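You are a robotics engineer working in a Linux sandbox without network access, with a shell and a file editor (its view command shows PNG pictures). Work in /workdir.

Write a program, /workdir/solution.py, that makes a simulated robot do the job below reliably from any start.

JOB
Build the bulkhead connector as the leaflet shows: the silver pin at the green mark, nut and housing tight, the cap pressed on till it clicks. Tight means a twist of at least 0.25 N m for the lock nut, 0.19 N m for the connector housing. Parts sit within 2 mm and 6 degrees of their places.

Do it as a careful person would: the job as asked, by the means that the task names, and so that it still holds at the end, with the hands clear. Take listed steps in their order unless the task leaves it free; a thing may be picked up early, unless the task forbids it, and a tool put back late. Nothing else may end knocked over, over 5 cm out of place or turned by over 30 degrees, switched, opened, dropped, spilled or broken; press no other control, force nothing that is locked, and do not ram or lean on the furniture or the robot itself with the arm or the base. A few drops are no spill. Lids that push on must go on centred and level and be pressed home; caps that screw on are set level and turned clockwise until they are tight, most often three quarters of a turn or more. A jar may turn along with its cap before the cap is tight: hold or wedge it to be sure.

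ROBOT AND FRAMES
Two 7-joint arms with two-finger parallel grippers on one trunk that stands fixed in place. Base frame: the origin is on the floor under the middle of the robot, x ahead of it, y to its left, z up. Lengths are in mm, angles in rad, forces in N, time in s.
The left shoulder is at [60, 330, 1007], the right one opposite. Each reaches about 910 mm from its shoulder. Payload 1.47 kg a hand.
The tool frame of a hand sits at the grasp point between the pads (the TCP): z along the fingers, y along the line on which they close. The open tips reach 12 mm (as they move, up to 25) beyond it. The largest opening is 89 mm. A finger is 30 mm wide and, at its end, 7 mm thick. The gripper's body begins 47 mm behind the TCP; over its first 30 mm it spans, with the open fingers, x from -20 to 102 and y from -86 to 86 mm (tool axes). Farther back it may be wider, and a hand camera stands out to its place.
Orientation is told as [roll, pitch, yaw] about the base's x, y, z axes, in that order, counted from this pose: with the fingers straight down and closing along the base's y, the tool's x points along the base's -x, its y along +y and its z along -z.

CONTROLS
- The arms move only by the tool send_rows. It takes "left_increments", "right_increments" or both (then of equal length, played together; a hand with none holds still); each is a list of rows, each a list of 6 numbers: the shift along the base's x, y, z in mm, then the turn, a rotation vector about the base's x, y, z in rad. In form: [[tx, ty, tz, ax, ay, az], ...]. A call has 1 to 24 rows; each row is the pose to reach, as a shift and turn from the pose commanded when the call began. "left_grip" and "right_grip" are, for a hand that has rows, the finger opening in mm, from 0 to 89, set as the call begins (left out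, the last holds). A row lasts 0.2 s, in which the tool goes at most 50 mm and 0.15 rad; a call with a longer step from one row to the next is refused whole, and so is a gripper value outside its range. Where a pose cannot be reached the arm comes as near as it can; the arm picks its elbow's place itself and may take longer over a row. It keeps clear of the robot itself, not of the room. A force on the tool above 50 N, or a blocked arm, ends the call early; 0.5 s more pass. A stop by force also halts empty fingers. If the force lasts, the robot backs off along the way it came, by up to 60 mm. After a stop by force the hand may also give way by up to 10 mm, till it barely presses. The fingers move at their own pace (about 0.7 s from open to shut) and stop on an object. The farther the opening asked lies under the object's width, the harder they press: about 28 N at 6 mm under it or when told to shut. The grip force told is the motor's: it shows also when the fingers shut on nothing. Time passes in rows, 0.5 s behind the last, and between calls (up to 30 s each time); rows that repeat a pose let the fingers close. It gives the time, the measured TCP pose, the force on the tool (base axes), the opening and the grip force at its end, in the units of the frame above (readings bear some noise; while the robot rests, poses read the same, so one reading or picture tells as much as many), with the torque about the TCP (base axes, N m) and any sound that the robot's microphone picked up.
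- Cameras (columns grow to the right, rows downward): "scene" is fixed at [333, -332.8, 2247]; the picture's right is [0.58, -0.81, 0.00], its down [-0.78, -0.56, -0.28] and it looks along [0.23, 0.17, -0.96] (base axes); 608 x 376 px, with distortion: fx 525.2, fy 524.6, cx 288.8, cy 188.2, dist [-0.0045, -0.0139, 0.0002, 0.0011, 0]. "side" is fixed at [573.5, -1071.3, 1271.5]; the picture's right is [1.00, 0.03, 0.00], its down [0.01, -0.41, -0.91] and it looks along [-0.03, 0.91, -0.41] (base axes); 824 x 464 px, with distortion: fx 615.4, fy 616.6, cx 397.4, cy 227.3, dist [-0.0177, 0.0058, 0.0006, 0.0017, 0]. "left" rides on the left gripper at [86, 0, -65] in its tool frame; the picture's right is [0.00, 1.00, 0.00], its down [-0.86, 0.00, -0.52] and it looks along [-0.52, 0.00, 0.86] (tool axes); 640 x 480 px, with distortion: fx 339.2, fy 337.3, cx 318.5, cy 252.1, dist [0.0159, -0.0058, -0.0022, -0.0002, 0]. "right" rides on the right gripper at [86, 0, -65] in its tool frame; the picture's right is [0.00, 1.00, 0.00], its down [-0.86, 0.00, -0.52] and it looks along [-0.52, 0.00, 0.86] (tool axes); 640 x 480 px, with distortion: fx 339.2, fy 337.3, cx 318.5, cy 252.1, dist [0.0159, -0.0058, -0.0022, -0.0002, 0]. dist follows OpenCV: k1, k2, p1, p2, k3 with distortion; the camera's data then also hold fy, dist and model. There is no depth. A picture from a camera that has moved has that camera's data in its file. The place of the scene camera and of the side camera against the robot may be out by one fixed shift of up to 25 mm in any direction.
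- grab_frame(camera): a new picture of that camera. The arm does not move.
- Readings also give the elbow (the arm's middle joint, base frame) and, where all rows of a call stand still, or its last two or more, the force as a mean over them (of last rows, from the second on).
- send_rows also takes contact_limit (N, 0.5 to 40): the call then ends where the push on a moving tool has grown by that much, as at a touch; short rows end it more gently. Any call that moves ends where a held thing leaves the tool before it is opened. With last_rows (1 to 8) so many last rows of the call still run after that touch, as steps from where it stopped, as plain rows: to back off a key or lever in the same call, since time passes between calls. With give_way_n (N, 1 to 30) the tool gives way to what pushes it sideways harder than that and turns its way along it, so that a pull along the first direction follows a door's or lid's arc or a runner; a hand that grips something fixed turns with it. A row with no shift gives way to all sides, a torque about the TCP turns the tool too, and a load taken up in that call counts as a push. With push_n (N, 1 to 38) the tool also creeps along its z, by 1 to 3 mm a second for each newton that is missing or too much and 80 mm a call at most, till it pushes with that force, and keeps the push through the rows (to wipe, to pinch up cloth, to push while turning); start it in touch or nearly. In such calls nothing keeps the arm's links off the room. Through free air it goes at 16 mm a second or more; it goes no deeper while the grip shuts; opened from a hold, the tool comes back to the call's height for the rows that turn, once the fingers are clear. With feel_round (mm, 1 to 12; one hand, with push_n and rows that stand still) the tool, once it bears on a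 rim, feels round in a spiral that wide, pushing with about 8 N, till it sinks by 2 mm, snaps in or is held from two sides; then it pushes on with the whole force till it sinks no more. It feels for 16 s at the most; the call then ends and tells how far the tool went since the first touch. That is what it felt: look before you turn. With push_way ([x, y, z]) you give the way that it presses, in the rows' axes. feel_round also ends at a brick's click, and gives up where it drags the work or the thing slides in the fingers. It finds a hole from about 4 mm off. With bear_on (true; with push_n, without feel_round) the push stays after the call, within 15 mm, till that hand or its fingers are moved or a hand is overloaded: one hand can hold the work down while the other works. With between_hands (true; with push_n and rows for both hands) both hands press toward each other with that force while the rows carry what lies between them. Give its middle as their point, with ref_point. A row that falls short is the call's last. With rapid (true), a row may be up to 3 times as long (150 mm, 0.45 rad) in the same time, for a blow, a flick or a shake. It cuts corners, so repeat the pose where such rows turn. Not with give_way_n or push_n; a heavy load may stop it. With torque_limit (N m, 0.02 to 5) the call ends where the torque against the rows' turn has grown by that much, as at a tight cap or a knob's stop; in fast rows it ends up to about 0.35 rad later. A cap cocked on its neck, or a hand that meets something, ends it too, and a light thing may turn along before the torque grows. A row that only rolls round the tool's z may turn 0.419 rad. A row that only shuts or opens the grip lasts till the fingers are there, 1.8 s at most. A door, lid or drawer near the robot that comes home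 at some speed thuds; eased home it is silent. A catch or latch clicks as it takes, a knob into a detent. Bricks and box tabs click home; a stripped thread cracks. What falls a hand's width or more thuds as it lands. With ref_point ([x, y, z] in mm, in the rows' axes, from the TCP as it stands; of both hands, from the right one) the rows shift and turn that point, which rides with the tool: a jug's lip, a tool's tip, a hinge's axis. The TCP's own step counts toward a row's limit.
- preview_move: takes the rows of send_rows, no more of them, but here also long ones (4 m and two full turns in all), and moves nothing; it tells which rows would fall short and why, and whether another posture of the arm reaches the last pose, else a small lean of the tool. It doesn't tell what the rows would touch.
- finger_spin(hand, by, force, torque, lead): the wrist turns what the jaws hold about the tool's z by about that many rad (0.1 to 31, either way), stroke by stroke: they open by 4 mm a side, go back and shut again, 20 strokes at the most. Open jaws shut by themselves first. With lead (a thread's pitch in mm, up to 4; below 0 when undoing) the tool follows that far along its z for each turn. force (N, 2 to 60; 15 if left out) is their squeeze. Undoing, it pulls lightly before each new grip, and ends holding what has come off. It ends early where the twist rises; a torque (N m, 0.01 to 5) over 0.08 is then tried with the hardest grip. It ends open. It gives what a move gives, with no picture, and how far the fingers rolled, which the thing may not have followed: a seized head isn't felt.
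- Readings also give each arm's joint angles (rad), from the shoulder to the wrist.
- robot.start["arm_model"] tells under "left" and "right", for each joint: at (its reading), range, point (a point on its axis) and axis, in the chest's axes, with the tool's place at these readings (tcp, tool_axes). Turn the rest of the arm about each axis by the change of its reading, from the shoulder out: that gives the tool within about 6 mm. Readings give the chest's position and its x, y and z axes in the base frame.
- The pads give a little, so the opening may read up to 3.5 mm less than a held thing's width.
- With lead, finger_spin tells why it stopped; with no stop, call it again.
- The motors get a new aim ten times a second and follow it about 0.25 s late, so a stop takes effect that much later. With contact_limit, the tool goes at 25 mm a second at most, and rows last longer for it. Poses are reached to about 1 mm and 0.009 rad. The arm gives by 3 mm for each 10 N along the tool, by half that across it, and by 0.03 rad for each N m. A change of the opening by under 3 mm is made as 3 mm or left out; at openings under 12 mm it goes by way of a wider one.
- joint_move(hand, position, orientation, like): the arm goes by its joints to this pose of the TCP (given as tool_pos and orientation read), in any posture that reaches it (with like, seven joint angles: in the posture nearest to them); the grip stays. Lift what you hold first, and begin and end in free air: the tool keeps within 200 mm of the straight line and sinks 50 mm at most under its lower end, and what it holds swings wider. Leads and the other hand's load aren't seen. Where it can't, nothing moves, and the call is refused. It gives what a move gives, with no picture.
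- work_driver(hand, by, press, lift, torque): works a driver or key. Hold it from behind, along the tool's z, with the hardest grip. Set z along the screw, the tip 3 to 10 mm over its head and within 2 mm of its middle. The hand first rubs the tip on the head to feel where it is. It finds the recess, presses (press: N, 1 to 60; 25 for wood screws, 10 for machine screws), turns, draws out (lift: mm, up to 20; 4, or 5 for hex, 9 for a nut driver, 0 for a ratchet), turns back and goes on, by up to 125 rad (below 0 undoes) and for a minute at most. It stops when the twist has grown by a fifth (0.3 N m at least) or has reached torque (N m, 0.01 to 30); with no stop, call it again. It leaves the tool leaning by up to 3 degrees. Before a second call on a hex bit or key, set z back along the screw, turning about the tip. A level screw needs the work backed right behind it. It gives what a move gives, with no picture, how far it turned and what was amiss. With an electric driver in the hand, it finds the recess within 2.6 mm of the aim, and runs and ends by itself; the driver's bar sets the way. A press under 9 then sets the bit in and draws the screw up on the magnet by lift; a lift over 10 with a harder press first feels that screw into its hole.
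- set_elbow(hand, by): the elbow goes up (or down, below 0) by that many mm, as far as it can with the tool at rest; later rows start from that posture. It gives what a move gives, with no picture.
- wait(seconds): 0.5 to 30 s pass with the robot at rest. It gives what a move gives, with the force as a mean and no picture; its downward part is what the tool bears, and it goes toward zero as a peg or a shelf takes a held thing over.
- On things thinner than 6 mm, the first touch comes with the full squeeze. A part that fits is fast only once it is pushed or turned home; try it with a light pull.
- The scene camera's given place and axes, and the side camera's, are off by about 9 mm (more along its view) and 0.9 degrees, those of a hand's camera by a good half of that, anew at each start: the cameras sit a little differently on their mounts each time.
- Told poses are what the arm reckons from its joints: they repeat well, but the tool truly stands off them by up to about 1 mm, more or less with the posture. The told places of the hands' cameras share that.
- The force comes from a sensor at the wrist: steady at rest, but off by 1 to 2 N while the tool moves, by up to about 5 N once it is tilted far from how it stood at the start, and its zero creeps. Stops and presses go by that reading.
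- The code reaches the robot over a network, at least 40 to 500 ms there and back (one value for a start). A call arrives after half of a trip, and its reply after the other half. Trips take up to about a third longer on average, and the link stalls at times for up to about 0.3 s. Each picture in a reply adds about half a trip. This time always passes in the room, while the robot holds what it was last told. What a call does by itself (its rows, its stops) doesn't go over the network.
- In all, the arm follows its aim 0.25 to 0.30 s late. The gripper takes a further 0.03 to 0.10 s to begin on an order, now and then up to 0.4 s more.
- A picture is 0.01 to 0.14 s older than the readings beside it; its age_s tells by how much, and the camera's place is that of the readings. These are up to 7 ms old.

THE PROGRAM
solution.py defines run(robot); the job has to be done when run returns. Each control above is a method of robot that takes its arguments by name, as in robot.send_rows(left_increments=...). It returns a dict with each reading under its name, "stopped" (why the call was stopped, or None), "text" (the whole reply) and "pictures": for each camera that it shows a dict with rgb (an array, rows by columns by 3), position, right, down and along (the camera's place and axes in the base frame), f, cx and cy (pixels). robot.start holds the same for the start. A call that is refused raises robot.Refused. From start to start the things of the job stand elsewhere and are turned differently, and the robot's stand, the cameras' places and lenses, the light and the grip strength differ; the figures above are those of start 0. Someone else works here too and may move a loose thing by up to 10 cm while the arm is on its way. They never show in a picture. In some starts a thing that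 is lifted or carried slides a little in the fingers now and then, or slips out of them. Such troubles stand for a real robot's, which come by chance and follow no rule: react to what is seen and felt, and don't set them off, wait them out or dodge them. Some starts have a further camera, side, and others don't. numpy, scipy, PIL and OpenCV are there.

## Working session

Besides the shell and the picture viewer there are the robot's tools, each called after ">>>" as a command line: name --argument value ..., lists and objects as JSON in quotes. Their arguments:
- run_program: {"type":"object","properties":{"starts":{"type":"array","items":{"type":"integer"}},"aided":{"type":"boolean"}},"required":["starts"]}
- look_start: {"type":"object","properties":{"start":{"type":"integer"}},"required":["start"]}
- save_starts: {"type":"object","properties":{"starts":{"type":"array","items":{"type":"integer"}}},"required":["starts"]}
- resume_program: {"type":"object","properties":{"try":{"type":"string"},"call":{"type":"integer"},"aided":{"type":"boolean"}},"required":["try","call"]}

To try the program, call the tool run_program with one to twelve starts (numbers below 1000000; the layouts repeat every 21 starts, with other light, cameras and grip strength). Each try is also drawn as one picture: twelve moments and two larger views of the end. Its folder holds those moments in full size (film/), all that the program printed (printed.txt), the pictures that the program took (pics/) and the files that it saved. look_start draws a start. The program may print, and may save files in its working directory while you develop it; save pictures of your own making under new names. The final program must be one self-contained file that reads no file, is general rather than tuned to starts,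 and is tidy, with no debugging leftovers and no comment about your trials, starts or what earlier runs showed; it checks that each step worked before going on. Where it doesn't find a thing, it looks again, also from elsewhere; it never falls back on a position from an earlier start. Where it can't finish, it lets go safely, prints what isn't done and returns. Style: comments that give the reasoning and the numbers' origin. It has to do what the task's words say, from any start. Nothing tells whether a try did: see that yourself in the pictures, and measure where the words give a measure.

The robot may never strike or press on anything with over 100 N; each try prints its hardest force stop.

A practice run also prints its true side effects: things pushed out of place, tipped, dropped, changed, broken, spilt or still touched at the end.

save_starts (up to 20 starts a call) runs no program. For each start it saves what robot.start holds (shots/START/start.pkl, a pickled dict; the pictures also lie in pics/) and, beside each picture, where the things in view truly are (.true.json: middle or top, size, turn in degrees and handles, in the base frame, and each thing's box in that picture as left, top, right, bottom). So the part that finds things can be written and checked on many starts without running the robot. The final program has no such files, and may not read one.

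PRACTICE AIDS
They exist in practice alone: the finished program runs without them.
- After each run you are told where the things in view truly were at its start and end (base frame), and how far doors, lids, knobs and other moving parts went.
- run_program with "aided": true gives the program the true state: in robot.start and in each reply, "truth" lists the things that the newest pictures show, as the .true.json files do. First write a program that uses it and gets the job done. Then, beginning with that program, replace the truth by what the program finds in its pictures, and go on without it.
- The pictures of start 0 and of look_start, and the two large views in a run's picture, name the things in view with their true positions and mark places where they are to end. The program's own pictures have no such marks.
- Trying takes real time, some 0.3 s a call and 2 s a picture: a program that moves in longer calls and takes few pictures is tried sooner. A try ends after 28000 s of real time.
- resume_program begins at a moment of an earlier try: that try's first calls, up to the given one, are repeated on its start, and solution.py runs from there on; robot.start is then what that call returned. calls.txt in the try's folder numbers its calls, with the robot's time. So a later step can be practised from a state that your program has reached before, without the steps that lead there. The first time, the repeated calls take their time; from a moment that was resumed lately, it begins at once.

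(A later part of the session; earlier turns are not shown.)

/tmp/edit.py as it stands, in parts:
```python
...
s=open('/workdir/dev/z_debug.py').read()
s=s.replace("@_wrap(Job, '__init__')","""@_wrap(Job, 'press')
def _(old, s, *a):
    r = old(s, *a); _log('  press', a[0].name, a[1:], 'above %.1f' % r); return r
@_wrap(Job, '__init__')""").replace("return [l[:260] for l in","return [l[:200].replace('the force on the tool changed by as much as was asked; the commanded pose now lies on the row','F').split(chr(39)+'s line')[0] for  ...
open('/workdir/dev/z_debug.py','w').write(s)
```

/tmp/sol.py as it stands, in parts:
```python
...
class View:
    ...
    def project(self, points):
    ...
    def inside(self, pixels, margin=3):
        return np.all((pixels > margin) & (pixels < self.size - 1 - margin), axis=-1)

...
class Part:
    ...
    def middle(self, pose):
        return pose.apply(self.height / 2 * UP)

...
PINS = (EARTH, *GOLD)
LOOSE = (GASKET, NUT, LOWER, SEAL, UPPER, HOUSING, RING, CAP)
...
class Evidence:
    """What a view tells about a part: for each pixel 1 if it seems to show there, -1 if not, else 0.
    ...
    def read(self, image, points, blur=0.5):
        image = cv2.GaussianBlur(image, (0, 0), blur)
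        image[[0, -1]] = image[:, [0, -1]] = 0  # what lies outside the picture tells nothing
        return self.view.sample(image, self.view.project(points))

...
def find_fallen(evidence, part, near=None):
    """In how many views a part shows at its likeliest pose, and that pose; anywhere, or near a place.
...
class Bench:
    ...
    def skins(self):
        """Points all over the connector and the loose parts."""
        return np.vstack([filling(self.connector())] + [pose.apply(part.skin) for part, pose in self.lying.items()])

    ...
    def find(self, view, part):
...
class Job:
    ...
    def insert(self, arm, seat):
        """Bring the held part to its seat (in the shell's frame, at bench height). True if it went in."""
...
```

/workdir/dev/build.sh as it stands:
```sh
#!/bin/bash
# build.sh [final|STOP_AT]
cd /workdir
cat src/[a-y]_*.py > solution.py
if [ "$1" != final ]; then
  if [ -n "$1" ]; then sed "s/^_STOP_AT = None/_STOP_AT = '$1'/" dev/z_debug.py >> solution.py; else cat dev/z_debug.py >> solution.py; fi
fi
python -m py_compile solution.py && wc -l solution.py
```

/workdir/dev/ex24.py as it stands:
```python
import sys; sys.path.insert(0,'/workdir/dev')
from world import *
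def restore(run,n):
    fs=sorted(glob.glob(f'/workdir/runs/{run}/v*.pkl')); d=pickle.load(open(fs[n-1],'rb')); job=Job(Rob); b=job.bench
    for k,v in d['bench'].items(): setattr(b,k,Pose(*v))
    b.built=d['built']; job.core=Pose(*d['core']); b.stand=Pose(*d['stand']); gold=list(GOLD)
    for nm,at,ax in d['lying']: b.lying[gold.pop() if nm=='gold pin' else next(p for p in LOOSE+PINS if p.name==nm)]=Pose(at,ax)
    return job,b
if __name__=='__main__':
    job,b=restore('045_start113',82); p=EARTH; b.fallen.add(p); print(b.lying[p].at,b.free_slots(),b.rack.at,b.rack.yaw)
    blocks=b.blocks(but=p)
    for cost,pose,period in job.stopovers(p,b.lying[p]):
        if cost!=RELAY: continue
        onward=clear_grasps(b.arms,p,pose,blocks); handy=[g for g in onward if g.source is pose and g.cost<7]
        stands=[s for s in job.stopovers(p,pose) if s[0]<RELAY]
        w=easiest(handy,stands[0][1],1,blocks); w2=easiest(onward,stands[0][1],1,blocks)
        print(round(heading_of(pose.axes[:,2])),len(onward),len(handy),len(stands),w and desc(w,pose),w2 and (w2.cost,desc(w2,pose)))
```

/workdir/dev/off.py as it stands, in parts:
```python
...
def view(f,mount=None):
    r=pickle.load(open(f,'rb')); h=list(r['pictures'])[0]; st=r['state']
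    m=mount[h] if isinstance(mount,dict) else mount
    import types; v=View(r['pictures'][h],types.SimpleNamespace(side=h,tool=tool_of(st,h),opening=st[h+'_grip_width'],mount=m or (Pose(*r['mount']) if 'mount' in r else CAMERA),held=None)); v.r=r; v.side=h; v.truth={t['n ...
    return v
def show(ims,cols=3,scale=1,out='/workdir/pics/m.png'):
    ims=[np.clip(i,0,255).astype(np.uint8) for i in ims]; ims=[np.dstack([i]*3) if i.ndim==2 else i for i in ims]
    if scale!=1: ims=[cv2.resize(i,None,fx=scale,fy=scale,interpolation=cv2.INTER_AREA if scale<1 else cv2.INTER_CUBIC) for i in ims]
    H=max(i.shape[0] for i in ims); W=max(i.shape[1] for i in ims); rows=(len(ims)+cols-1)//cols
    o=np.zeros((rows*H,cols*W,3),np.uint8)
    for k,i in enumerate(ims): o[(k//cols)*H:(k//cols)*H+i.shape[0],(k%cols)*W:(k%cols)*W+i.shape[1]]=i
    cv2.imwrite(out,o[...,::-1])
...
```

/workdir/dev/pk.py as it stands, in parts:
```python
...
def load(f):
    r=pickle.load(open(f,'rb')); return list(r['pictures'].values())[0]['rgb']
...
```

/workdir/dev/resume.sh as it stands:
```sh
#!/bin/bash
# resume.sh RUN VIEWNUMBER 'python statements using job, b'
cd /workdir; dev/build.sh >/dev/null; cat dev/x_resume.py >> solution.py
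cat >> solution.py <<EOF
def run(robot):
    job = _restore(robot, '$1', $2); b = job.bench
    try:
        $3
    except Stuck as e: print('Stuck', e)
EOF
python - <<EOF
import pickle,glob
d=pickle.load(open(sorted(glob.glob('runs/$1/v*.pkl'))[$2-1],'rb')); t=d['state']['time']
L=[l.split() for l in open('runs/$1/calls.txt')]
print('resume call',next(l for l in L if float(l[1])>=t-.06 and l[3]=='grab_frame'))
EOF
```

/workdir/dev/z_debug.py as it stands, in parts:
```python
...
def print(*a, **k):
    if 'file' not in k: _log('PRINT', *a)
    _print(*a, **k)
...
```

```bash
cd /workdir; for d in runs/037* runs/042* runs/047*; do echo -n "${d:5} "; sed -n '/STEP seal/,/STEP upper/p' $d/log.txt | grep -E " grip | lower |left the|inspect" | sed -E 's/.* (grip|lower) .* e \[([^]]*)\].* w ([0-9.]+) ([0-9.]+).*/\1 \3\/\4/; s/.*left the tool.*/LEFT/; s/.*inspect.*55 (\[[^]]*\]).*/\1/' | tr '\n' ';' | cut -c1-260; echo; done; grep -h -A2 "left the tool" runs/0[234]*/log.txt | grep -v "^--" | cut -c1-60,100-190 | awk '/left the/{getline n; print substr(n,1,70)}' | sed -E 's/[0-9.]+//g' | sort | uniq -c
```

```text
037_start32 lower 56.0/0.1;grip 38.8/4.8;lower 41.6/10.9;grip 51.9/0.1;[ 0.5  0.2 56.5];

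037_start36 
037_start38 lower 56.0/0.1;grip 38.8/4.8;lower 41.3/13.1;grip 52.1/0.2;[-0.1  0.3 56.5];

037_start40 lower 56.1/0.0;grip 39.1/4.5;lower 41.5/11.4;grip 51.5/0.0;[-0.3 -0.5 55.4];

037_start41 
037_start48 lower 56.0/0.1;grip 38.4/9.3;lower 41.6/15.3;grip 51.6/0.0;[-0.3  0.  55.4];

037_start53 
037_start57 lower 55.6/0.1;grip 38.9/4.5;lower 41.6/14.5;grip 51.7/0.0;[ 0.9  0.6 55.5];

042_start100 
042_start101 lower 56.1/0.0;grip 38.7/4.5;lower 41.1/15.5;grip 51.6/0.0;[ 0.1 -0.1 55.4];

042_start102 lower 56.0/0.1;grip 38.8/4.6;lower 41.6/10.8;grip 51.4/0.0;[-0.3  0.7 55.1];

042_start103 lower 55.5/0.0;grip 39.3/4.4;lower 41.7/10.0;grip 51.9/0.0;[ 0.1 -0.4 55.6];

042_start104 
042_start105 
042_start106 lower 55.7/0.0;grip 39.6/3.7;lower 41.6/9.0;grip 51.7/0.1;[ 0.1 -0.5 56. ];

042_start107 lower 56.0/0.1;grip 38.7/4.5;lower 41.3/11.4;grip 51.8/0.0;[-0.  -0.5 55.3];

042_start108 lower 56.0/0.1;grip 39.2/4.8;lower 41.6/9.8;grip 52.0/0.1;[-0.   0.5 55.5];

042_start109 lower 56.0/0.0;grip 38.8/4.6;lower 41.2/12.5;grip 51.9/0.1;[ 0.3  0.1 56.7];

042_start110 lower 55.7/0.1;grip 37.6/8.5;LEFT;lower 41.2/13.4;grip 51.7/0.0;[-0.2  0.1 55.1];

042_start111 lower 55.9/0.0;grip 38.8/4.8;lower 41.0/16.1;grip 51.7/0.0;[-0.3 -0.1 56. ];

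047_start120 lower 55.9/0.1;grip 38.9/4.6;lower 41.4/10.1;grip 51.4/0.2;[ 0.1  0.  55.2];

047_start121 lower 55.6/0.1;grip 37.6/3.5;LEFT;lower 38.8/0.1;grip 50.8/0.0;  inspect seal disc want 55 None [0.1] err [ -95.8 -207.7   55.5] dyaw 8.6 truetilt 0;lower 35.5/0.0;  inspect seal disc want 55 None [0.09] err [ -95.7 -207.9   55.5] dyaw 8.5 truetilt 0;lower 35.

047_start122 lower 55.5/0.0;grip 39.2/3.4;lower 41.2/8.5;grip 52.0/0.1;[ 0.1  0.2 56.1];

047_start123 lower 55.6/0.1;grip 38.8/4.7;lower 41.6/13.7;grip 51.6/0.1;[ 0.1  0.1 56.1];

047_start124 lower 55.6/0.0;grip 39.2/0.0;LEFT;lower 55.6/0.1;grip 38.0/8.7;LEFT;lower 56.0/0.1;grip 38.8/4.6;lower 41.2/15.3;grip 51.6/0.0;[ 0.8 -0.2 55.6];

047_start125 lower 56.2/0.0;grip 38.9/4.5;lower 41.0/14.7;grip 51.5/0.0;[ 0.1  0.1 56.7];

047_start126 lower 55.6/0.0;grip 39.1/3.6;lower 41.2/8.0;grip 52.0/0.1;[-0.   0.6 55.5];

047_start127 lower 55.6/0.1;grip 38.8/5.4;lower 41.6/13.4;grip 51.7/0.1;[ 0.2 -0.5 55. ];

047_start128 lower 56.0/0.1;grip 38.7/4.8;lower 41.3/10.6;grip 51.8/0.1;[-0.1 -0.3 55.9];

047_start129 lower 55.6/0.0;grip 39.1/4.2;lower 41.5/9.3;grip 52.0/0.0;[-0.3 -0.2 55.7];

047_start130 lower 56.1/0.0;grip 38.8/4.7;lower 41.1/13.6;grip 51.7/0.0;[-0.3  0.  55.6];

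047_start131 lower 55.4/0.1;grip 38.9/5.0;lower 41.6/11.8;grip 51.5/0.0;[-0.3  0.1 56.3];

      1     l _ t n [   ] e [- - -] h-
      1     l _ t n [  -  ] e [- -  ] h- 
      1     l _exp t n [    ] e [    ] h-
      1     l _exp t n [   ] e [    -] h 
      1     l _exp t n [  ] e [-   -] h
      1     l lower t n [  ] e [-  - -] h 
      1     r _ t n [  -  ] e [  -   ] h
      1     r _ t n [ - ] e [    -] h- F
      1     r _pick t n [  -   ] e [    -  
      1     r _pick t n [  -  ] e [-    -  
      1     r grip t n [  -  ] e [-   -]  
      1   look v___pick call 
      8   press gasket (, ) above 
     12   press gasket (, ) above -
      1   press seal disc (, ) above 
      1   unwind None left [   ] [-, , 
      1   unwind None right [  -  ] [-, , 
      1 PRINT the cap slipped out of the fingers; looking again
      7 PRINT the gasket slipped out of the fingers; looking again
      6 PRINT the gold pin slipped out of the fingers; looking again
      6 PRINT the lock nut slipped out of the fingers; looking again
      3 PRINT the lower insert slipped out of the fingers; looking a
      3 PRINT the seal disc slipped out of the fingers; looking agai
```

```bash
cd /workdir; for d in runs/02[1-6]*; do [ -f $d/log.txt ] || continue; r=$(sed -n '/STEP seal/,/STEP upper/p' $d/log.txt | grep -E " grip | lower |left the|inspect" | sed -E 's/.* (grip|lower) .* e \[([^]]*)\].* w ([0-9.]+) ([0-9.]+).*/\1 \3\/\4/; s/.*left the tool.*/LEFT/; s/.*inspect.*55 (\[[^]]*\]).*/\1/' | tr '\n' ';' | cut -c1-260); [ -n "$r" ] && echo "${d:5} $r"; done; grep -n "squeeze" old/src_036/d_things.py; sed -n '/STEP seal/,/STEP upper/p' runs/042_start110/log.txt | cut -c1-230 | head -12; awk '$1>=266 && $1<=272' runs/047_start121/calls.txt | cut -c1-200
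```

```text
023_start2 lower 55.9/0.0;grip 38.9/4.6;lower 41.3/10.8;grip 52.1/0.1;[ 0.6 -0.5 56.6];
023_start3 lower 56.0/0.1;grip 38.8/5.0;LEFT;lower 56.4/0.2;grip 38.8/5.4;lower 42.0/10.8;lower 42.0/11.6;lower 42.0/12.4;grip 52.0/0.0;[ 0.1  0.1 55.5];
024_start0 lower 56.0/0.1;grip 38.4/5.8;lower 41.6/14.9;grip 51.5/0.1;[ 0.3 -0.5 57. ];
024_start1 lower 56.0/0.0;grip 39.2/4.0;lower 41.6/10.8;grip 51.5/0.1;[-0.4 -0.6 56.1];
024_start4 lower 56.0/0.1;grip 38.8/4.6;lower 41.2/10.5;grip 52.1/0.1;[-0.2  0.1 55.7];lower 35.1/0.4;[ 0.2  0.2 55.7];
024_start5 lower 56.0/0.1;grip 38.9/4.7;lower 41.2/14.5;grip 51.5/0.2;[-0.3  0.1 55.5];lower 36.1/0.5;[ 0.7  0.7 55.4];
024_start8 lower 55.4/0.0;grip 38.9/5.2;lower 41.2/11.9;grip 51.5/0.1;[ 0.2  0.4 55.2];lower 36.0/0.6;[ 1.1  0.5 56.1];
024_start9 lower 56.1/0.0;grip 38.7/4.5;lower 41.1/12.9;grip 51.7/0.0;[-0.2  0.3 55.5];lower 35.2/0.5;[ 0.   0.3 55.1];lower 35.2/0.4;[ 0.1  0.2 55.2];
025_start10 lower 55.6/0.0;grip 39.2/4.8;lower 41.2/8.8;grip 51.9/0.0;[-0.3  0.3 55.4];lower 35.6/0.4;LEFT;[-0.5  0.7 55.5];lower 35.1/0.2;[-0.7  0.3 55.8];lower 34.9/0.7;[-0.3  0.4 56.2];
025_start12 lower 56.2/0.0;grip 39.4/3.7;lower 41.3/9.0;grip 50.7/0.0;[-0.  -0.2 55.5];
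025_start14 lower 56.0/0.0;grip 38.9/4.2;lower 41.2/10.0;grip 52.0/0.0;[ 0.3 -0.6 56. ];
026_start13 lower 56.0/0.1;grip 38.8/4.8;lower 41.3/11.0;grip 52.1/0.1;[ 0.  -0.1 55.7];
026_start16 lower 56.2/0.1;grip 38.6/4.6;lower 41.3/16.7;grip 51.5/0.0;[ 0.1  0.3 55.2];
026_start18 lower 56.0/0.0;grip 39.2/4.2;lower 41.7/10.3;grip 51.5/0.0;[-0.1  0.1 55.5];
42:    squeeze: float = 7.0  # how far under its width the fingers are told to shut; 6 gives full force
101:            (205, 112, 45), 4, bite=1.5, mouth=93, rest=55, period=60, squeeze=4)
STEP seal call 253 cpu 20
 take seal disc right h44 lean 19 -> h44 lean 19 gap 7 [560.9 157.  740. ] yaw -30.6 tilt 0.0 to [662.9 100.4 795. ] cost 0.0 spare 102 60
  look v044_seal_take call 255
  resight [560.  158.6 740. ] yaw -30.6 tilt 0.0 [0.88] err [-1.   0.6  0.5] dyaw -0.6 truetilt 0
    r lower t618 n5 [559.4 157.5 768.8] e [ 0.2 -0.3  0. ] h44 F [ 0.3 -0.5  0.5] Mz 0.01 w 55.7 0.1 
    r grip t620 n1 [558.8 157.8 769.8] e [-0.6  0.3  1. ] h44 F [ 0.  -0.5  1.9] Mz -0.01 w 37.6 8.5 
    r glide t621 n9 [558.7 158.  780.9] e [ -0.1   0.2 -92.9] h44 F [ 0.3 -0.5  0. ] Mz 0.01 w 38.8 4.9 ['stopped in row 2 (right hand): the held thing left the tool; the commanded pose is now the measured one']
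  unwind None right [ 650.1 -470.2  979.9] [-0.302, 0.326, 0.063, 1.632, 0.028, 1.016, -0.258] 
  look v045_seal_insert call 265
  inhand seal disc moved [0. 0. 0.] [0. 0. 0.] [0.55, 0.54] | before err [-0.3  0.4 -1.5] dyaw 0.2 truetilt 0 | after err [-0.3  0.4 -1.5] dyaw 0.2 truetilt 0
  anchor [664.4 100.5 740. ] yaw 0.0 tilt 0.0 | shell [-0.6 -0.3  0. ] yaw 0.1 tilt 0.0 [([665.0, 100.0], -90.0)] [0.99, 0.81]
    r lower t647 n34 [663.   99.5 823.7] e [0.8 0.4 0.4] h45 F [-0.1 -0.3  0.5] Mz -0.01 w 41.2 13.4 
266 635.8 s send_rows
267 635.9 s grab_frame
268 637.7 s send_rows
269 639.3 s send_rows
270 640.9 s send_rows
271 642.2 s send_rows
272 645.4 s send_rows
```

```bash
cd /workdir; dev/resume.sh 047_start121 42 '
        for sq in (4,4,4,4,6,6,6,6,9,9,9):
            SEAL.squeeze=sq; g,home=job.plan(SEAL,job.core,[]); a=g.arm
            try: src=job.take(g)
            except Missed as e: _log("X",sq,e); b.seek(SEAL,a.tool.at); continue
            r=[(a.opening,a.grip_force)]
            for k in range(2): a.follow([a.tool]); r.append((a.opening,a.grip_force))
            for k in range(4): ok=a.rise(25); r.append((a.opening,a.grip_force,ok))
            v=a.look(); job.check_in_hand(a,v); _log("X",sq,r)
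            job.set_down(a,src); a.rise(70); b.seek(SEAL,a.tool.at)'
```

```text
resume call ['263', '626.2', 's', 'grab_frame']
```

>>> resume_program --try "047_start121" --call 263 --aided true

```text
start 121: the program ran to its end; ended at 934 s after 189 calls; force stops 0; side effects: none; picture: runs/048_start121/film.png
truly, at the start (base frame, mm): flange gasket middle [665.0, 170.0, 756.0], turned -90.0 degrees; lower insert middle [562.0, 338.0, 755.0], turned 175.0 degrees; earth pin middle [685.0, -185.0, 787.0], turned -90.0 degrees; contact pin middle [685.0, -221.0, 785.0], turned -90.0 degrees; contact pin middle [645.0, -149.0, 785.0], turned -90.0 degrees; contact pin middle [645.0, -185.0, 785.0], turned -90.0 degrees; contact pin middle [645.0, -221.0, 785.0], turned -90.0 degrees; contact pin middle [685.0, -149.0, 785.0], turned -90.0 degrees; seal disc middle [759.0, 208.0, 744.0], turned -157.0 degrees; upper insert middle [737.0, 80.0, 747.0], turned 156.0 degrees; coding ring middle [566.0, -228.0, 745.0], turned -157.0 degrees; lock nut middle [681.0, 298.0, 745.0], turned 82.0 degrees; connector housing middle [746.0, -89.0, 770.0], turned -175.0 degrees; dust cap middle [781.0, -271.0, 747.0], turned 61.0 degrees; connector shell middle [665.0, 0.0, 763.0], turned -90.0 degrees
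truly, at the end (base frame, mm): flange gasket middle [665.0, 1.0, 766.0], turned -89.0 degrees; lower insert middle [665.0, 0.0, 779.0], turned -90.0 degrees; earth pin middle [664.0, -12.0, 790.0], turned -90.0 degrees; contact pin middle [675.0, -6.0, 788.0], turned -29.0 degrees; contact pin middle [654.0, 7.0, 788.0], turned -76.0 degrees; contact pin middle [664.0, 13.0, 788.0], turned -90.0 degrees; contact pin middle [675.0, 6.0, 788.0], turned -90.0 degrees; contact pin middle [653.0, -6.0, 788.0], turned -72.0 degrees; seal disc middle [758.0, 202.0, 744.0], turned -158.0 degrees; upper insert middle [737.0, 80.0, 747.0], turned 156.0 degrees; coding ring middle [566.0, -228.0, 745.0], turned -157.0 degrees; lock nut middle [665.0, 0.0, 772.0], turned 21.0 degrees; connector housing middle [746.0, -89.0, 770.0], turned -175.0 degrees; dust cap middle [781.0, -271.0, 747.0], turned 61.0 degrees; connector shell middle [665.0, 0.0, 763.0], turned -90.0 degrees; connector leaflet middle [991.0, 122.0, 873.0], turned -98.0 degrees
```

```bash
cd /workdir; grep -E "^X|inhand" runs/048*/log.txt | cut -c1-220
```

```text
  inhand seal disc moved [0. 0. 0.] [0. 0. 0.] [0.62, 0.68] | before err [-0.4  0.9 -1.1] dyaw -0.5 truetilt 0 | after err [-0.4  0.9 -1.1] dyaw -0.5 truetilt 0
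X 4 [(38.4, 1.3), (39.3, 3.6), (39.3, 3.9), (39.3, 3.6, np.True_), (39.3, 3.7, np.True_), (39.3, 3.6, np.True_), (39.3, 3.7, np.True_)]
  inhand seal disc moved [0. 0. 0.] [0. 0. 0.] [0.63, 0.6] | before err [-0.4 -0.2 -0.3] dyaw -0.2 truetilt 0 | after err [-0.4 -0.2 -0.3] dyaw -0.2 truetilt 0
X 4 [(38.8, 4.5), (38.8, 4.6), (38.8, 4.3), (38.8, 4.9, np.True_), (38.8, 4.8, np.True_), (38.8, 4.7, np.True_), (38.8, 4.4, np.True_)]
  inhand seal disc moved [0. 0. 0.] [0. 0. 0.] [0.62, 0.64] | before err [-0.8  0.4 -0.1] dyaw 0.6 truetilt 0 | after err [-0.8  0.4 -0.1] dyaw 0.6 truetilt 0
X 4 [(39.3, 4.2), (39.3, 3.5), (39.3, 3.8), (39.3, 3.7, np.True_), (39.3, 3.6, np.True_), (39.3, 3.8, np.True_), (39.3, 3.5, np.True_)]
  inhand seal disc moved [0. 0. 0.] [0. 0. 0.] [0.65, 0.67] | before err [-0.4 -0.3  0.4] dyaw 0.2 truetilt 0 | after err [-0.4 -0.3  0.4] dyaw 0.2 truetilt 0
X 4 [(38.8, 4.3), (38.8, 4.6), (38.8, 4.0), (38.8, 4.5, np.True_), (38.8, 4.8, np.True_), (38.8, 4.3, np.True_), (38.8, 4.6, np.True_)]
  inhand seal disc moved [0. 0. 0.] [0. 0. 0.] [0.67, 0.67] | before err [ 0.3 -0.2  0.1] dyaw 0.2 truetilt 0 | after err [ 0.3 -0.2  0.1] dyaw 0.2 truetilt 0
X 6 [(37.2, 7.1), (37.2, 8.1), (37.2, 7.6), (37.2, 7.5, np.True_), (37.2, 7.9, np.True_), (37.2, 7.2, np.True_), (37.2, 7.5, np.True_)]
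  inhand seal disc moved [0. 0. 0.] [0. 0. 0.] [0.68, 0.67] | before err [-0.9  0.4 -0.3] dyaw 0.4 truetilt 0 | after err [-0.9  0.4 -0.3] dyaw 0.4 truetilt 0
X 6 [(37.2, 7.7), (37.2, 7.3), (37.2, 7.7), (37.2, 7.4, np.True_), (37.2, 8.0, np.True_), (37.2, 8.2, np.True_), (37.2, 7.5, np.True_)]
  inhand seal disc moved [0. 0. 0.] [0. 0. 0.] [0.68, 0.67] | before err [-0.4  0.8  0.2] dyaw 0.4 truetilt 0 | after err [-0.4  0.8  0.2] dyaw 0.4 truetilt 0
X 6 [(37.2, 7.9), (37.2, 7.3), (37.2, 8.0), (37.2, 7.2, np.True_), (37.2, 7.4, np.True_), (37.2, 7.2, np.True_), (37.2, 7.6, np.True_)]
  inhand seal disc moved [0. 0. 0.] [0. 0. 0.] [0.66, 0.67] | before err [-0.2  0.2 -0. ] dyaw 0.0 truetilt 0 | after err [-0.2  0.2 -0. ] dyaw 0.0 truetilt 0
X 6 [(37.2, 7.2), (37.2, 7.1), (37.2, 7.7), (37.2, 7.5, np.True_), (37.2, 7.5, np.True_), (37.2, 7.3, np.True_), (37.2, 6.9, np.True_)]
X 9 the fingers did not close on the seal disc
X 9 the fingers did not close on the seal disc
X 9 the fingers did not close on the seal disc
```

```bash
cd /workdir; python - <<'EOF'
import glob,re
for f in sorted(glob.glob('runs/0[234]*/log.txt')):
    L=open(f).read().split('\n')
    if any('FORCED' in l or l.startswith('X') for l in L): continue
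    for i,l in enumerate(L):
        if 'slipped out' in l and 'left the tool' in L[i-1]:
            g=next(x for x in L[i::-1] if ' grip ' in x)
            p=lambda s:[float(x) for x in re.search(r'\[([^]]*)\]',s).group(1).split()]
            t=lambda s:int(re.search(r' t(\d+) ',s).group(1))
            a,b=p(g),p(L[i-1]); s=next((x for x in L[i:] if 'SEEK' in x),'')
            print(f[5:-8],l[10:22],'dt',t(L[i-1])-t(g),'dxy %.0f dz %.0f'%(((a[0]-b[0])**2+(a[1]-b[1])**2)**.5,b[2]-a[2]),re.search(r'w [0-9.]+ [0-9.]+',g).group(0),'|',s[s.find('trust')+11:][:70],s[s.find('truetilt'):][:12])
EOF
grep -h "inhand" runs/04[27]*/log.txt runs/037*/log.txt | awk -F'before err' '{print $1 $2}' | python -c "
import sys,re
for l in sys.stdin:
    m=re.findall(r'\[([^]]*)\]',l)
    if len(m)<4: continue
    e=[float(x) for x in m[3].split()]
    if max(map(abs,e))>3: print(l[:24],m[0],'| err',m[3])"
```

```text
023_start3 seal disc sl dt 2 dxy 1 dz 103 w 38.8 5.0 |  
023_start3 cap slipped  dt 2 dxy 0 dz 90 w 54.8 21.1 |  
024_start7 lower insert dt 6 dxy 326 dz 56 w 41.9 27.7 |  
025_start11 lock nut sli dt 3 dxy 0 dz 57 w 57.6 27.5 |  
026_start15 gasket slipp dt 5 dxy 168 dz 42 w 3.5 25.0 |  
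026_start19 gasket slipp dt 2 dxy 1 dz 42 w 3.9 22.3 |  
026_start20 gasket slipp dt 2 dxy 1 dz 43 w 3.1 24.9 |  
026_start6 gasket slipp dt 2 dxy 0 dz 36 w 3.1 23.9 |  
026_start6 lower insert dt 2 dxy 1 dz 57 w 42.0 26.4 |  
027_start20 gasket slipp dt 5 dxy 171 dz 43 w 3.5 25.9 |  
037_start36 lock nut sli dt 5 dxy 190 dz 56 w 57.7 17.7 |  True fallen False [668.2 235.8 740. ] yaw 0.0 tilt 0.0 axis h88 err [ truetilt 19 
037_start40 gold pin sli dt 2 dxy 1 dz 83 w 5.9 27.5 | True fallen False [ 646.  -121.9  744. ] yaw 0.0 tilt 0.0 axis h0 err  truetilt 0 c
037_start53 gasket slipp dt 2 dxy 0 dz 45 w 3.9 25.7 | True fallen False [672.7 181.  754. ] yaw -0.0 tilt 0.0 axis h-116 err truetilt 15 
038_start36 lock nut sli dt 5 dxy 343 dz 58 w 57.7 16.7 | True fallen False [656.1 147.2 740. ] yaw -0.0 tilt 0.0 axis h80 err [ truetilt 22 
042_start101 lock nut sli dt 2 dxy 0 dz 57 w 57.3 27.1 | True fallen False [571.9 140.9 740. ] yaw -0.0 tilt 0.0 axis h-177 err truetilt 0 c
042_start105 lock nut sli dt 2 dxy 0 dz 51 w 57.2 21.4 | True fallen False [765.4 378.5 740. ] yaw -0.0 tilt 0.0 axis h-122 err truetilt 0 c
042_start105 gold pin sli dt 5 dxy 204 dz 99 w 6.0 20.9 | True fallen True [ 670.4 -140.7  778.4] yaw -173.9 tilt 116.1 axis h10 truetilt 117
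042_start105 gold pin sli dt 2 dxy 0 dz 11 w 6.0 21.4 |  True fallen True [ 559.5 -324.4  742.8] yaw 6.2 tilt 88.0 axis h60 er truetilt 88 
042_start105 gold pin sli dt 4 dxy 14 dz 13 w 6.0 21.7 |  True fallen True [ 540.9 -317.3  742.4] yaw -105.1 tilt 87.5 axis h46 truetilt 88 
042_start111 lock nut sli dt 2 dxy 1 dz 58 w 57.4 27.2 | True fallen False [784.1 325.  740. ] yaw 0.0 tilt 0.0 axis h-128 err  truetilt 0 c
047_start124 seal disc sl dt 1 dxy 0 dz 25 w 39.2 0.0 | True fallen False [724.3 396.  740. ] yaw 24.7 tilt 0.0 axis h135 err  truetilt 0 c
047_start124 seal disc sl dt 2 dxy 0 dz 29 w 38.0 8.7 |  True fallen False [723.6 396.2 740. ] yaw -37.7 tilt 0.0 axis h5 err  truetilt 0 c
  inhand gold pin moved  0. 0. 0. | err  0.6  6.7 17.9
  inhand gold pin moved  0. 0. 0. | err  7.1  7.7 16.7
  inhand gasket moved [- -2.7 -0.5  1.6 | err  3.3 -1.  -1.1
  inhand seal disc moved 0. 0. 0. | err -1.9 -0.6 -3.1
  inhand gasket moved [- -2.5  0.2  2.4 | err  4.   0.4 -0.9
  inhand gasket moved [0 0. 0. 0. | err  0.4 -1.3  3.8
  inhand gold pin moved  0. 0. 0. | err -0.8 -0.  18. 
  inhand gasket moved [   0.3  0.1 -0.4 | err -1.  -2.7  3.7
  inhand gasket moved [   0.2 -0.2 -1.  | err -0.6 -2.2  3.4
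  inhand gold pin moved  0. 0. 0. | err  0.8  0.4 17.7
  inhand housing moved [ -1.9  0.1 -3.4 | err -0.4  0.   4.9
  inhand seal disc moved 0. 0. 0. | err  -96.3 -208.2  104.7
  inhand housing moved [ -1.1  0.1 -5.7 | err 0.8 0.8 4.2
  inhand gasket moved [- -3.3 -0.8  1.9 | err  4.3 -0.4 -1.9
  inhand housing moved [ 0. 0. 0. | err -0.5 -0.9  4.7
  inhand housing moved [ -2.6  0.4 -5.3 | err  0.3 -1.3  4.9
  inhand gasket moved [- -0.1 -0.3 -1.1 | err  0.2 -0.7  3.2
  inhand housing moved [ -4.5 -0.2 -0.7 | err 0.  0.  3.7
```

```bash
cd /workdir; tail -22 runs/046_start113/log.txt | cut -c1-160; cat > dev/ex26.py <<'EOF'
import sys; sys.path.insert(0,'/workdir/dev')
from ex24 import *
def state(run,n):
    """n: first of four seek_fallen views"""
    fs=sorted(glob.glob(f'/workdir/runs/{run}/v*.pkl')); vs=[view(f) for f in fs[n-1:n+3]]; mt={v.side:v.arm.mount for v in vs}
    bs=[view(f,mt) for f in fs[:4]]; k=next(i for i,f in enumerate(fs) if 'survey' not in f)
    j0,b0=restore(run,k+1); b0.built=45; job,b=restore(run,n); return job,b,vs,bs,np.vstack([b0.skins(),b.skins()])
if __name__=='__main__':
    run,n=sys.argv[1],int(sys.argv[2]); part=next(p for p in PINS+LOOSE if p.name.startswith(sys.argv[3]))
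    job,b,vs,bs,doubt=state(run,n); ims=[]
    t=max([t for v in vs for t in v.r['truth'] if 'tilt' in t and 'leaf' not in t['name'] and 'clip' not in t['name']],key=lambda t:t['tilt']); print(t); ev=[]
    for v,u in zip(vs,bs):
        e=Evidence(v,part,doubt,u); ev.append(e); c=np.array(t['centre'],float); px=v.project(c)
        if v.inside(px):
            x,y=px.astype(int); pad=lambda im:cv2.copyMakeBorder(im,70,70,70,70,0)[y:y+140,x:x+140]
            ims+= [pad(v.rgb*(0.6+.4*v.free[...,None]).astype(np.float32)),pad(127+127*e.inside)]
    s,p=find_fallen(ev,part); print(s,part.middle(p),p.tilt)
    show(ims,4,3)
EOF
python dev/ex26.py 046_start113 80 gold
```

```text
  look v079_p4_look_at call 319
  look v080_p4_seek_fallen call 322
  look v081_p4_seek_fallen call 324
  look v082_p4_seek_fallen call 327
  look v083_p4_seek_fallen call 329
  find_fallen 0.15 4 [667.  -54.3 807.6] tilt 173
  look v084_p4_look_at call 331
  SEEK gold pin trust True False fallen False None   cpu 2
  look v085_p4_look_at call 333
  anchor [664.9   0.5 740. ] yaw -0.0 tilt 0.0 | shell [-0.7  0.2  0. ] yaw -0.1 tilt 0.0 [([665.0, 1.0], -90.0)] [1.0, 0.6]
  look v086_p4_look_at call 335
  anchor [664.8  -0.1 740. ] yaw -0.0 tilt 0.0 | shell [-0.7  0.2  0. ] yaw -0.1 tilt 0.0 [([665.0, 1.0], -90.0)] [1.0, 0.0]
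  look v087_p4_look_at call 338
  anchor [665.    0.2 740. ] yaw -0.2 tilt 0.0 | shell [-0.8  0.3  0. ] yaw 0.3 tilt 0.0 [([665.0, 1.0], -90.0)] [1.0, 0.75]
  holes ['silver pin', None, None, None, None, 'gold pin']
X 4 None calls 31 view 87
  look v088_p4_look_at call 342
  look v089_p4_look_at call 345
  look v090_p4_look_at call 347
X   truth [(array([ 41.9, -55.5,  24. ]), 88, -95.0)]
PRINT Stopped: done. Not done: gasket, lock nut, lower insert, pins, seal disc, upper insert, housing, coding ring, cap.
END call 349 cpu 55
{'name': 'contact pin', 'centre': [685.0, -222.0, 786.0], 'size': [9.0, 9.0, 83.0], 'yaw': -90.0, 'tilt': 3, 'foot_top_z': [744.0, 827.0]}
0.15195514354854822 [667.03 -54.31 807.61] 173.442767492631
```

View /workdir/pics/m.png

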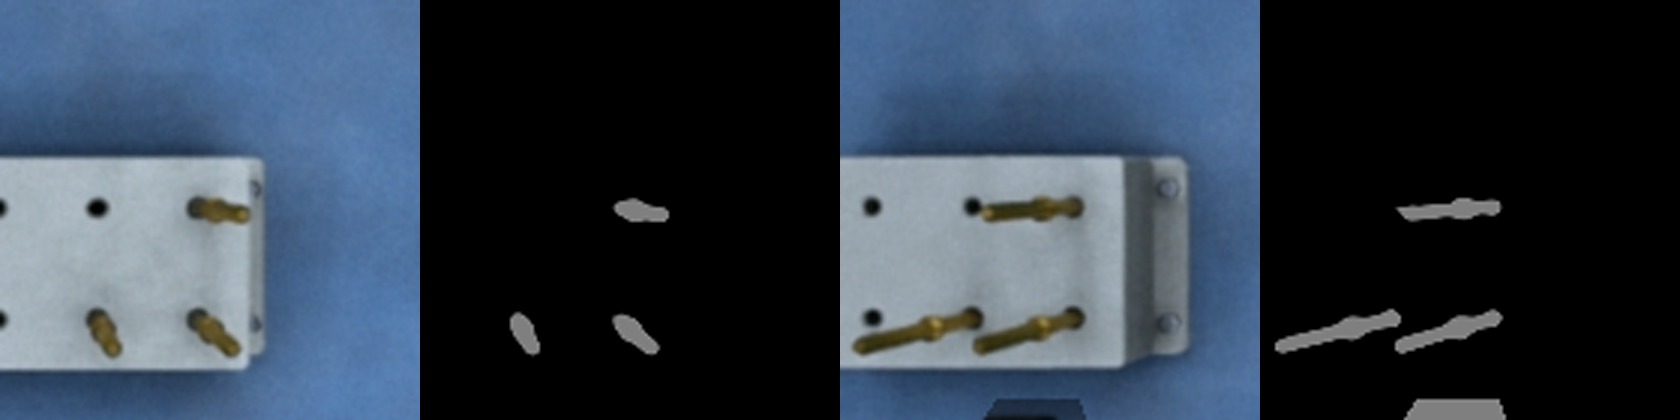

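```bash
cd /workdir; sed -i "s/c=np.array(t\['centre'\],float)/c=np.array(eval(sys.argv[4]) if len(sys.argv)>4 else t['centre'],float)/" dev/ex26.py; python dev/ex26.py 046_start113 80 gold '[706,-55,764]'
```

```text
{'name': 'contact pin', 'centre': [685.0, -222.0, 786.0], 'size': [9.0, 9.0, 83.0], 'yaw': -90.0, 'tilt': 3, 'foot_top_z': [744.0, 827.0]}
0.15195514354854822 [667.03 -54.31 807.61] 173.442767492631
```

View /workdir/pics/m.png

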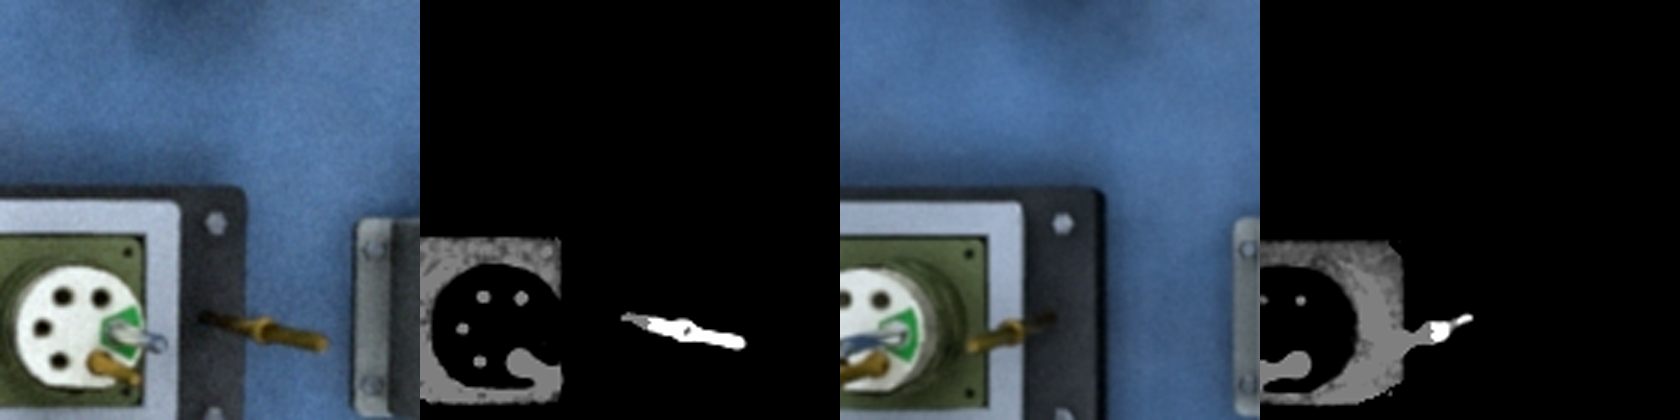

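```bash
cd /workdir; python - <<'EOF'
import glob,pickle,numpy as np
out=[]
for d in sorted(glob.glob('runs/0[2-4]*')):
    try: L=open(d+'/log.txt').read()
    except: continue
    if 'is not where it was' not in L and 'no clear way' not in L: continue
    if 'FORCED' in L: continue
    first={};last={}
    for f in sorted(glob.glob(d+'/v*.pkl')):
        for t in pickle.load(open(f,'rb'))['truth']:
            if 'pin' in t['name'] or 'centre' not in t: continue
            c=np.array(t['centre']); n=t['name']
            if n not in first: first[n]=c
            elif n not in last and np.linalg.norm((c-first[n])[:2])>15 and abs(c[2]-first[n][2])<2 and t.get('tilt',0)<3: last[n]=c
    for n,c in last.items():
        r=min(np.linalg.norm(c-[60,s*330,1007]) for s in (1,-1)); print(d[5:],n,first[n],c,'moved %.0f'%np.linalg.norm(c-first[n]),'shoulder %.0f'%r)
EOF
```

```text
022_start3 lower insert [718. 298. 755.] [793. 340. 755.] moved 86 shoulder 775
024_start4 lower insert [773.  36. 755.] [559.  26. 755.] moved 214 shoulder 636
024_start4 connector housing [ 775. -174.  770.] [ 822. -116.  770.] moved 75 shoulder 826
024_start5 lower insert [835.  65. 755.] [789.  42. 755.] moved 51 shoulder 823
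024_start7 lock nut [762. 345. 745.] [778. 443. 745.] moved 99 shoulder 773
024_start7 lower insert [846. 380. 755.] [580. 373. 755.] moved 266 shoulder 579
024_start8 lock nut [706. 313. 745.] [742. 269. 745.] moved 57 shoulder 733
025_start12 lower insert [ 813. -228.  755.] [ 560. -226.  755.] moved 253 shoulder 569
025_start12 coding ring [ 901. -323.  745.] [ 842. -292.  745.] moved 67 shoulder 826
037_start36 lock nut [630. 419. 745.] [671. 339. 745.] moved 90 shoulder 665
037_start38 connector housing [784. -29. 770.] [773. -92. 770.] moved 64 shoulder 788
037_start48 lock nut [783. 325. 745.] [752. 372. 745.] moved 56 shoulder 741
038_start36 lock nut [630. 419. 745.] [621. 326. 745.] moved 93 shoulder 619
042_start101 coding ring [ 871. -284.  745.] [ 930. -226.  745.] moved 83 shoulder 915
042_start104 lower insert [894.  84. 755.] [930.  28. 755.] moved 67 shoulder 955
042_start111 lower insert [605.  67. 755.] [594. 127. 755.] moved 61 shoulder 624
047_start124 coding ring [577.  36. 745.] [541.  98. 745.] moved 72 shoulder 595
047_start125 lower insert [894.  84. 755.] [582. 100. 755.] moved 312 shoulder 624
047_start126 coding ring [ 763. -415.  745.] [ 738. -466.  745.] moved 57 shoulder 739
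047_start128 upper insert [579. 253. 747.] [666. 274. 747.] moved 89 shoulder 662
047_start129 lower insert [718. 298. 755.] [786. 236. 755.] moved 92 shoulder 774
```

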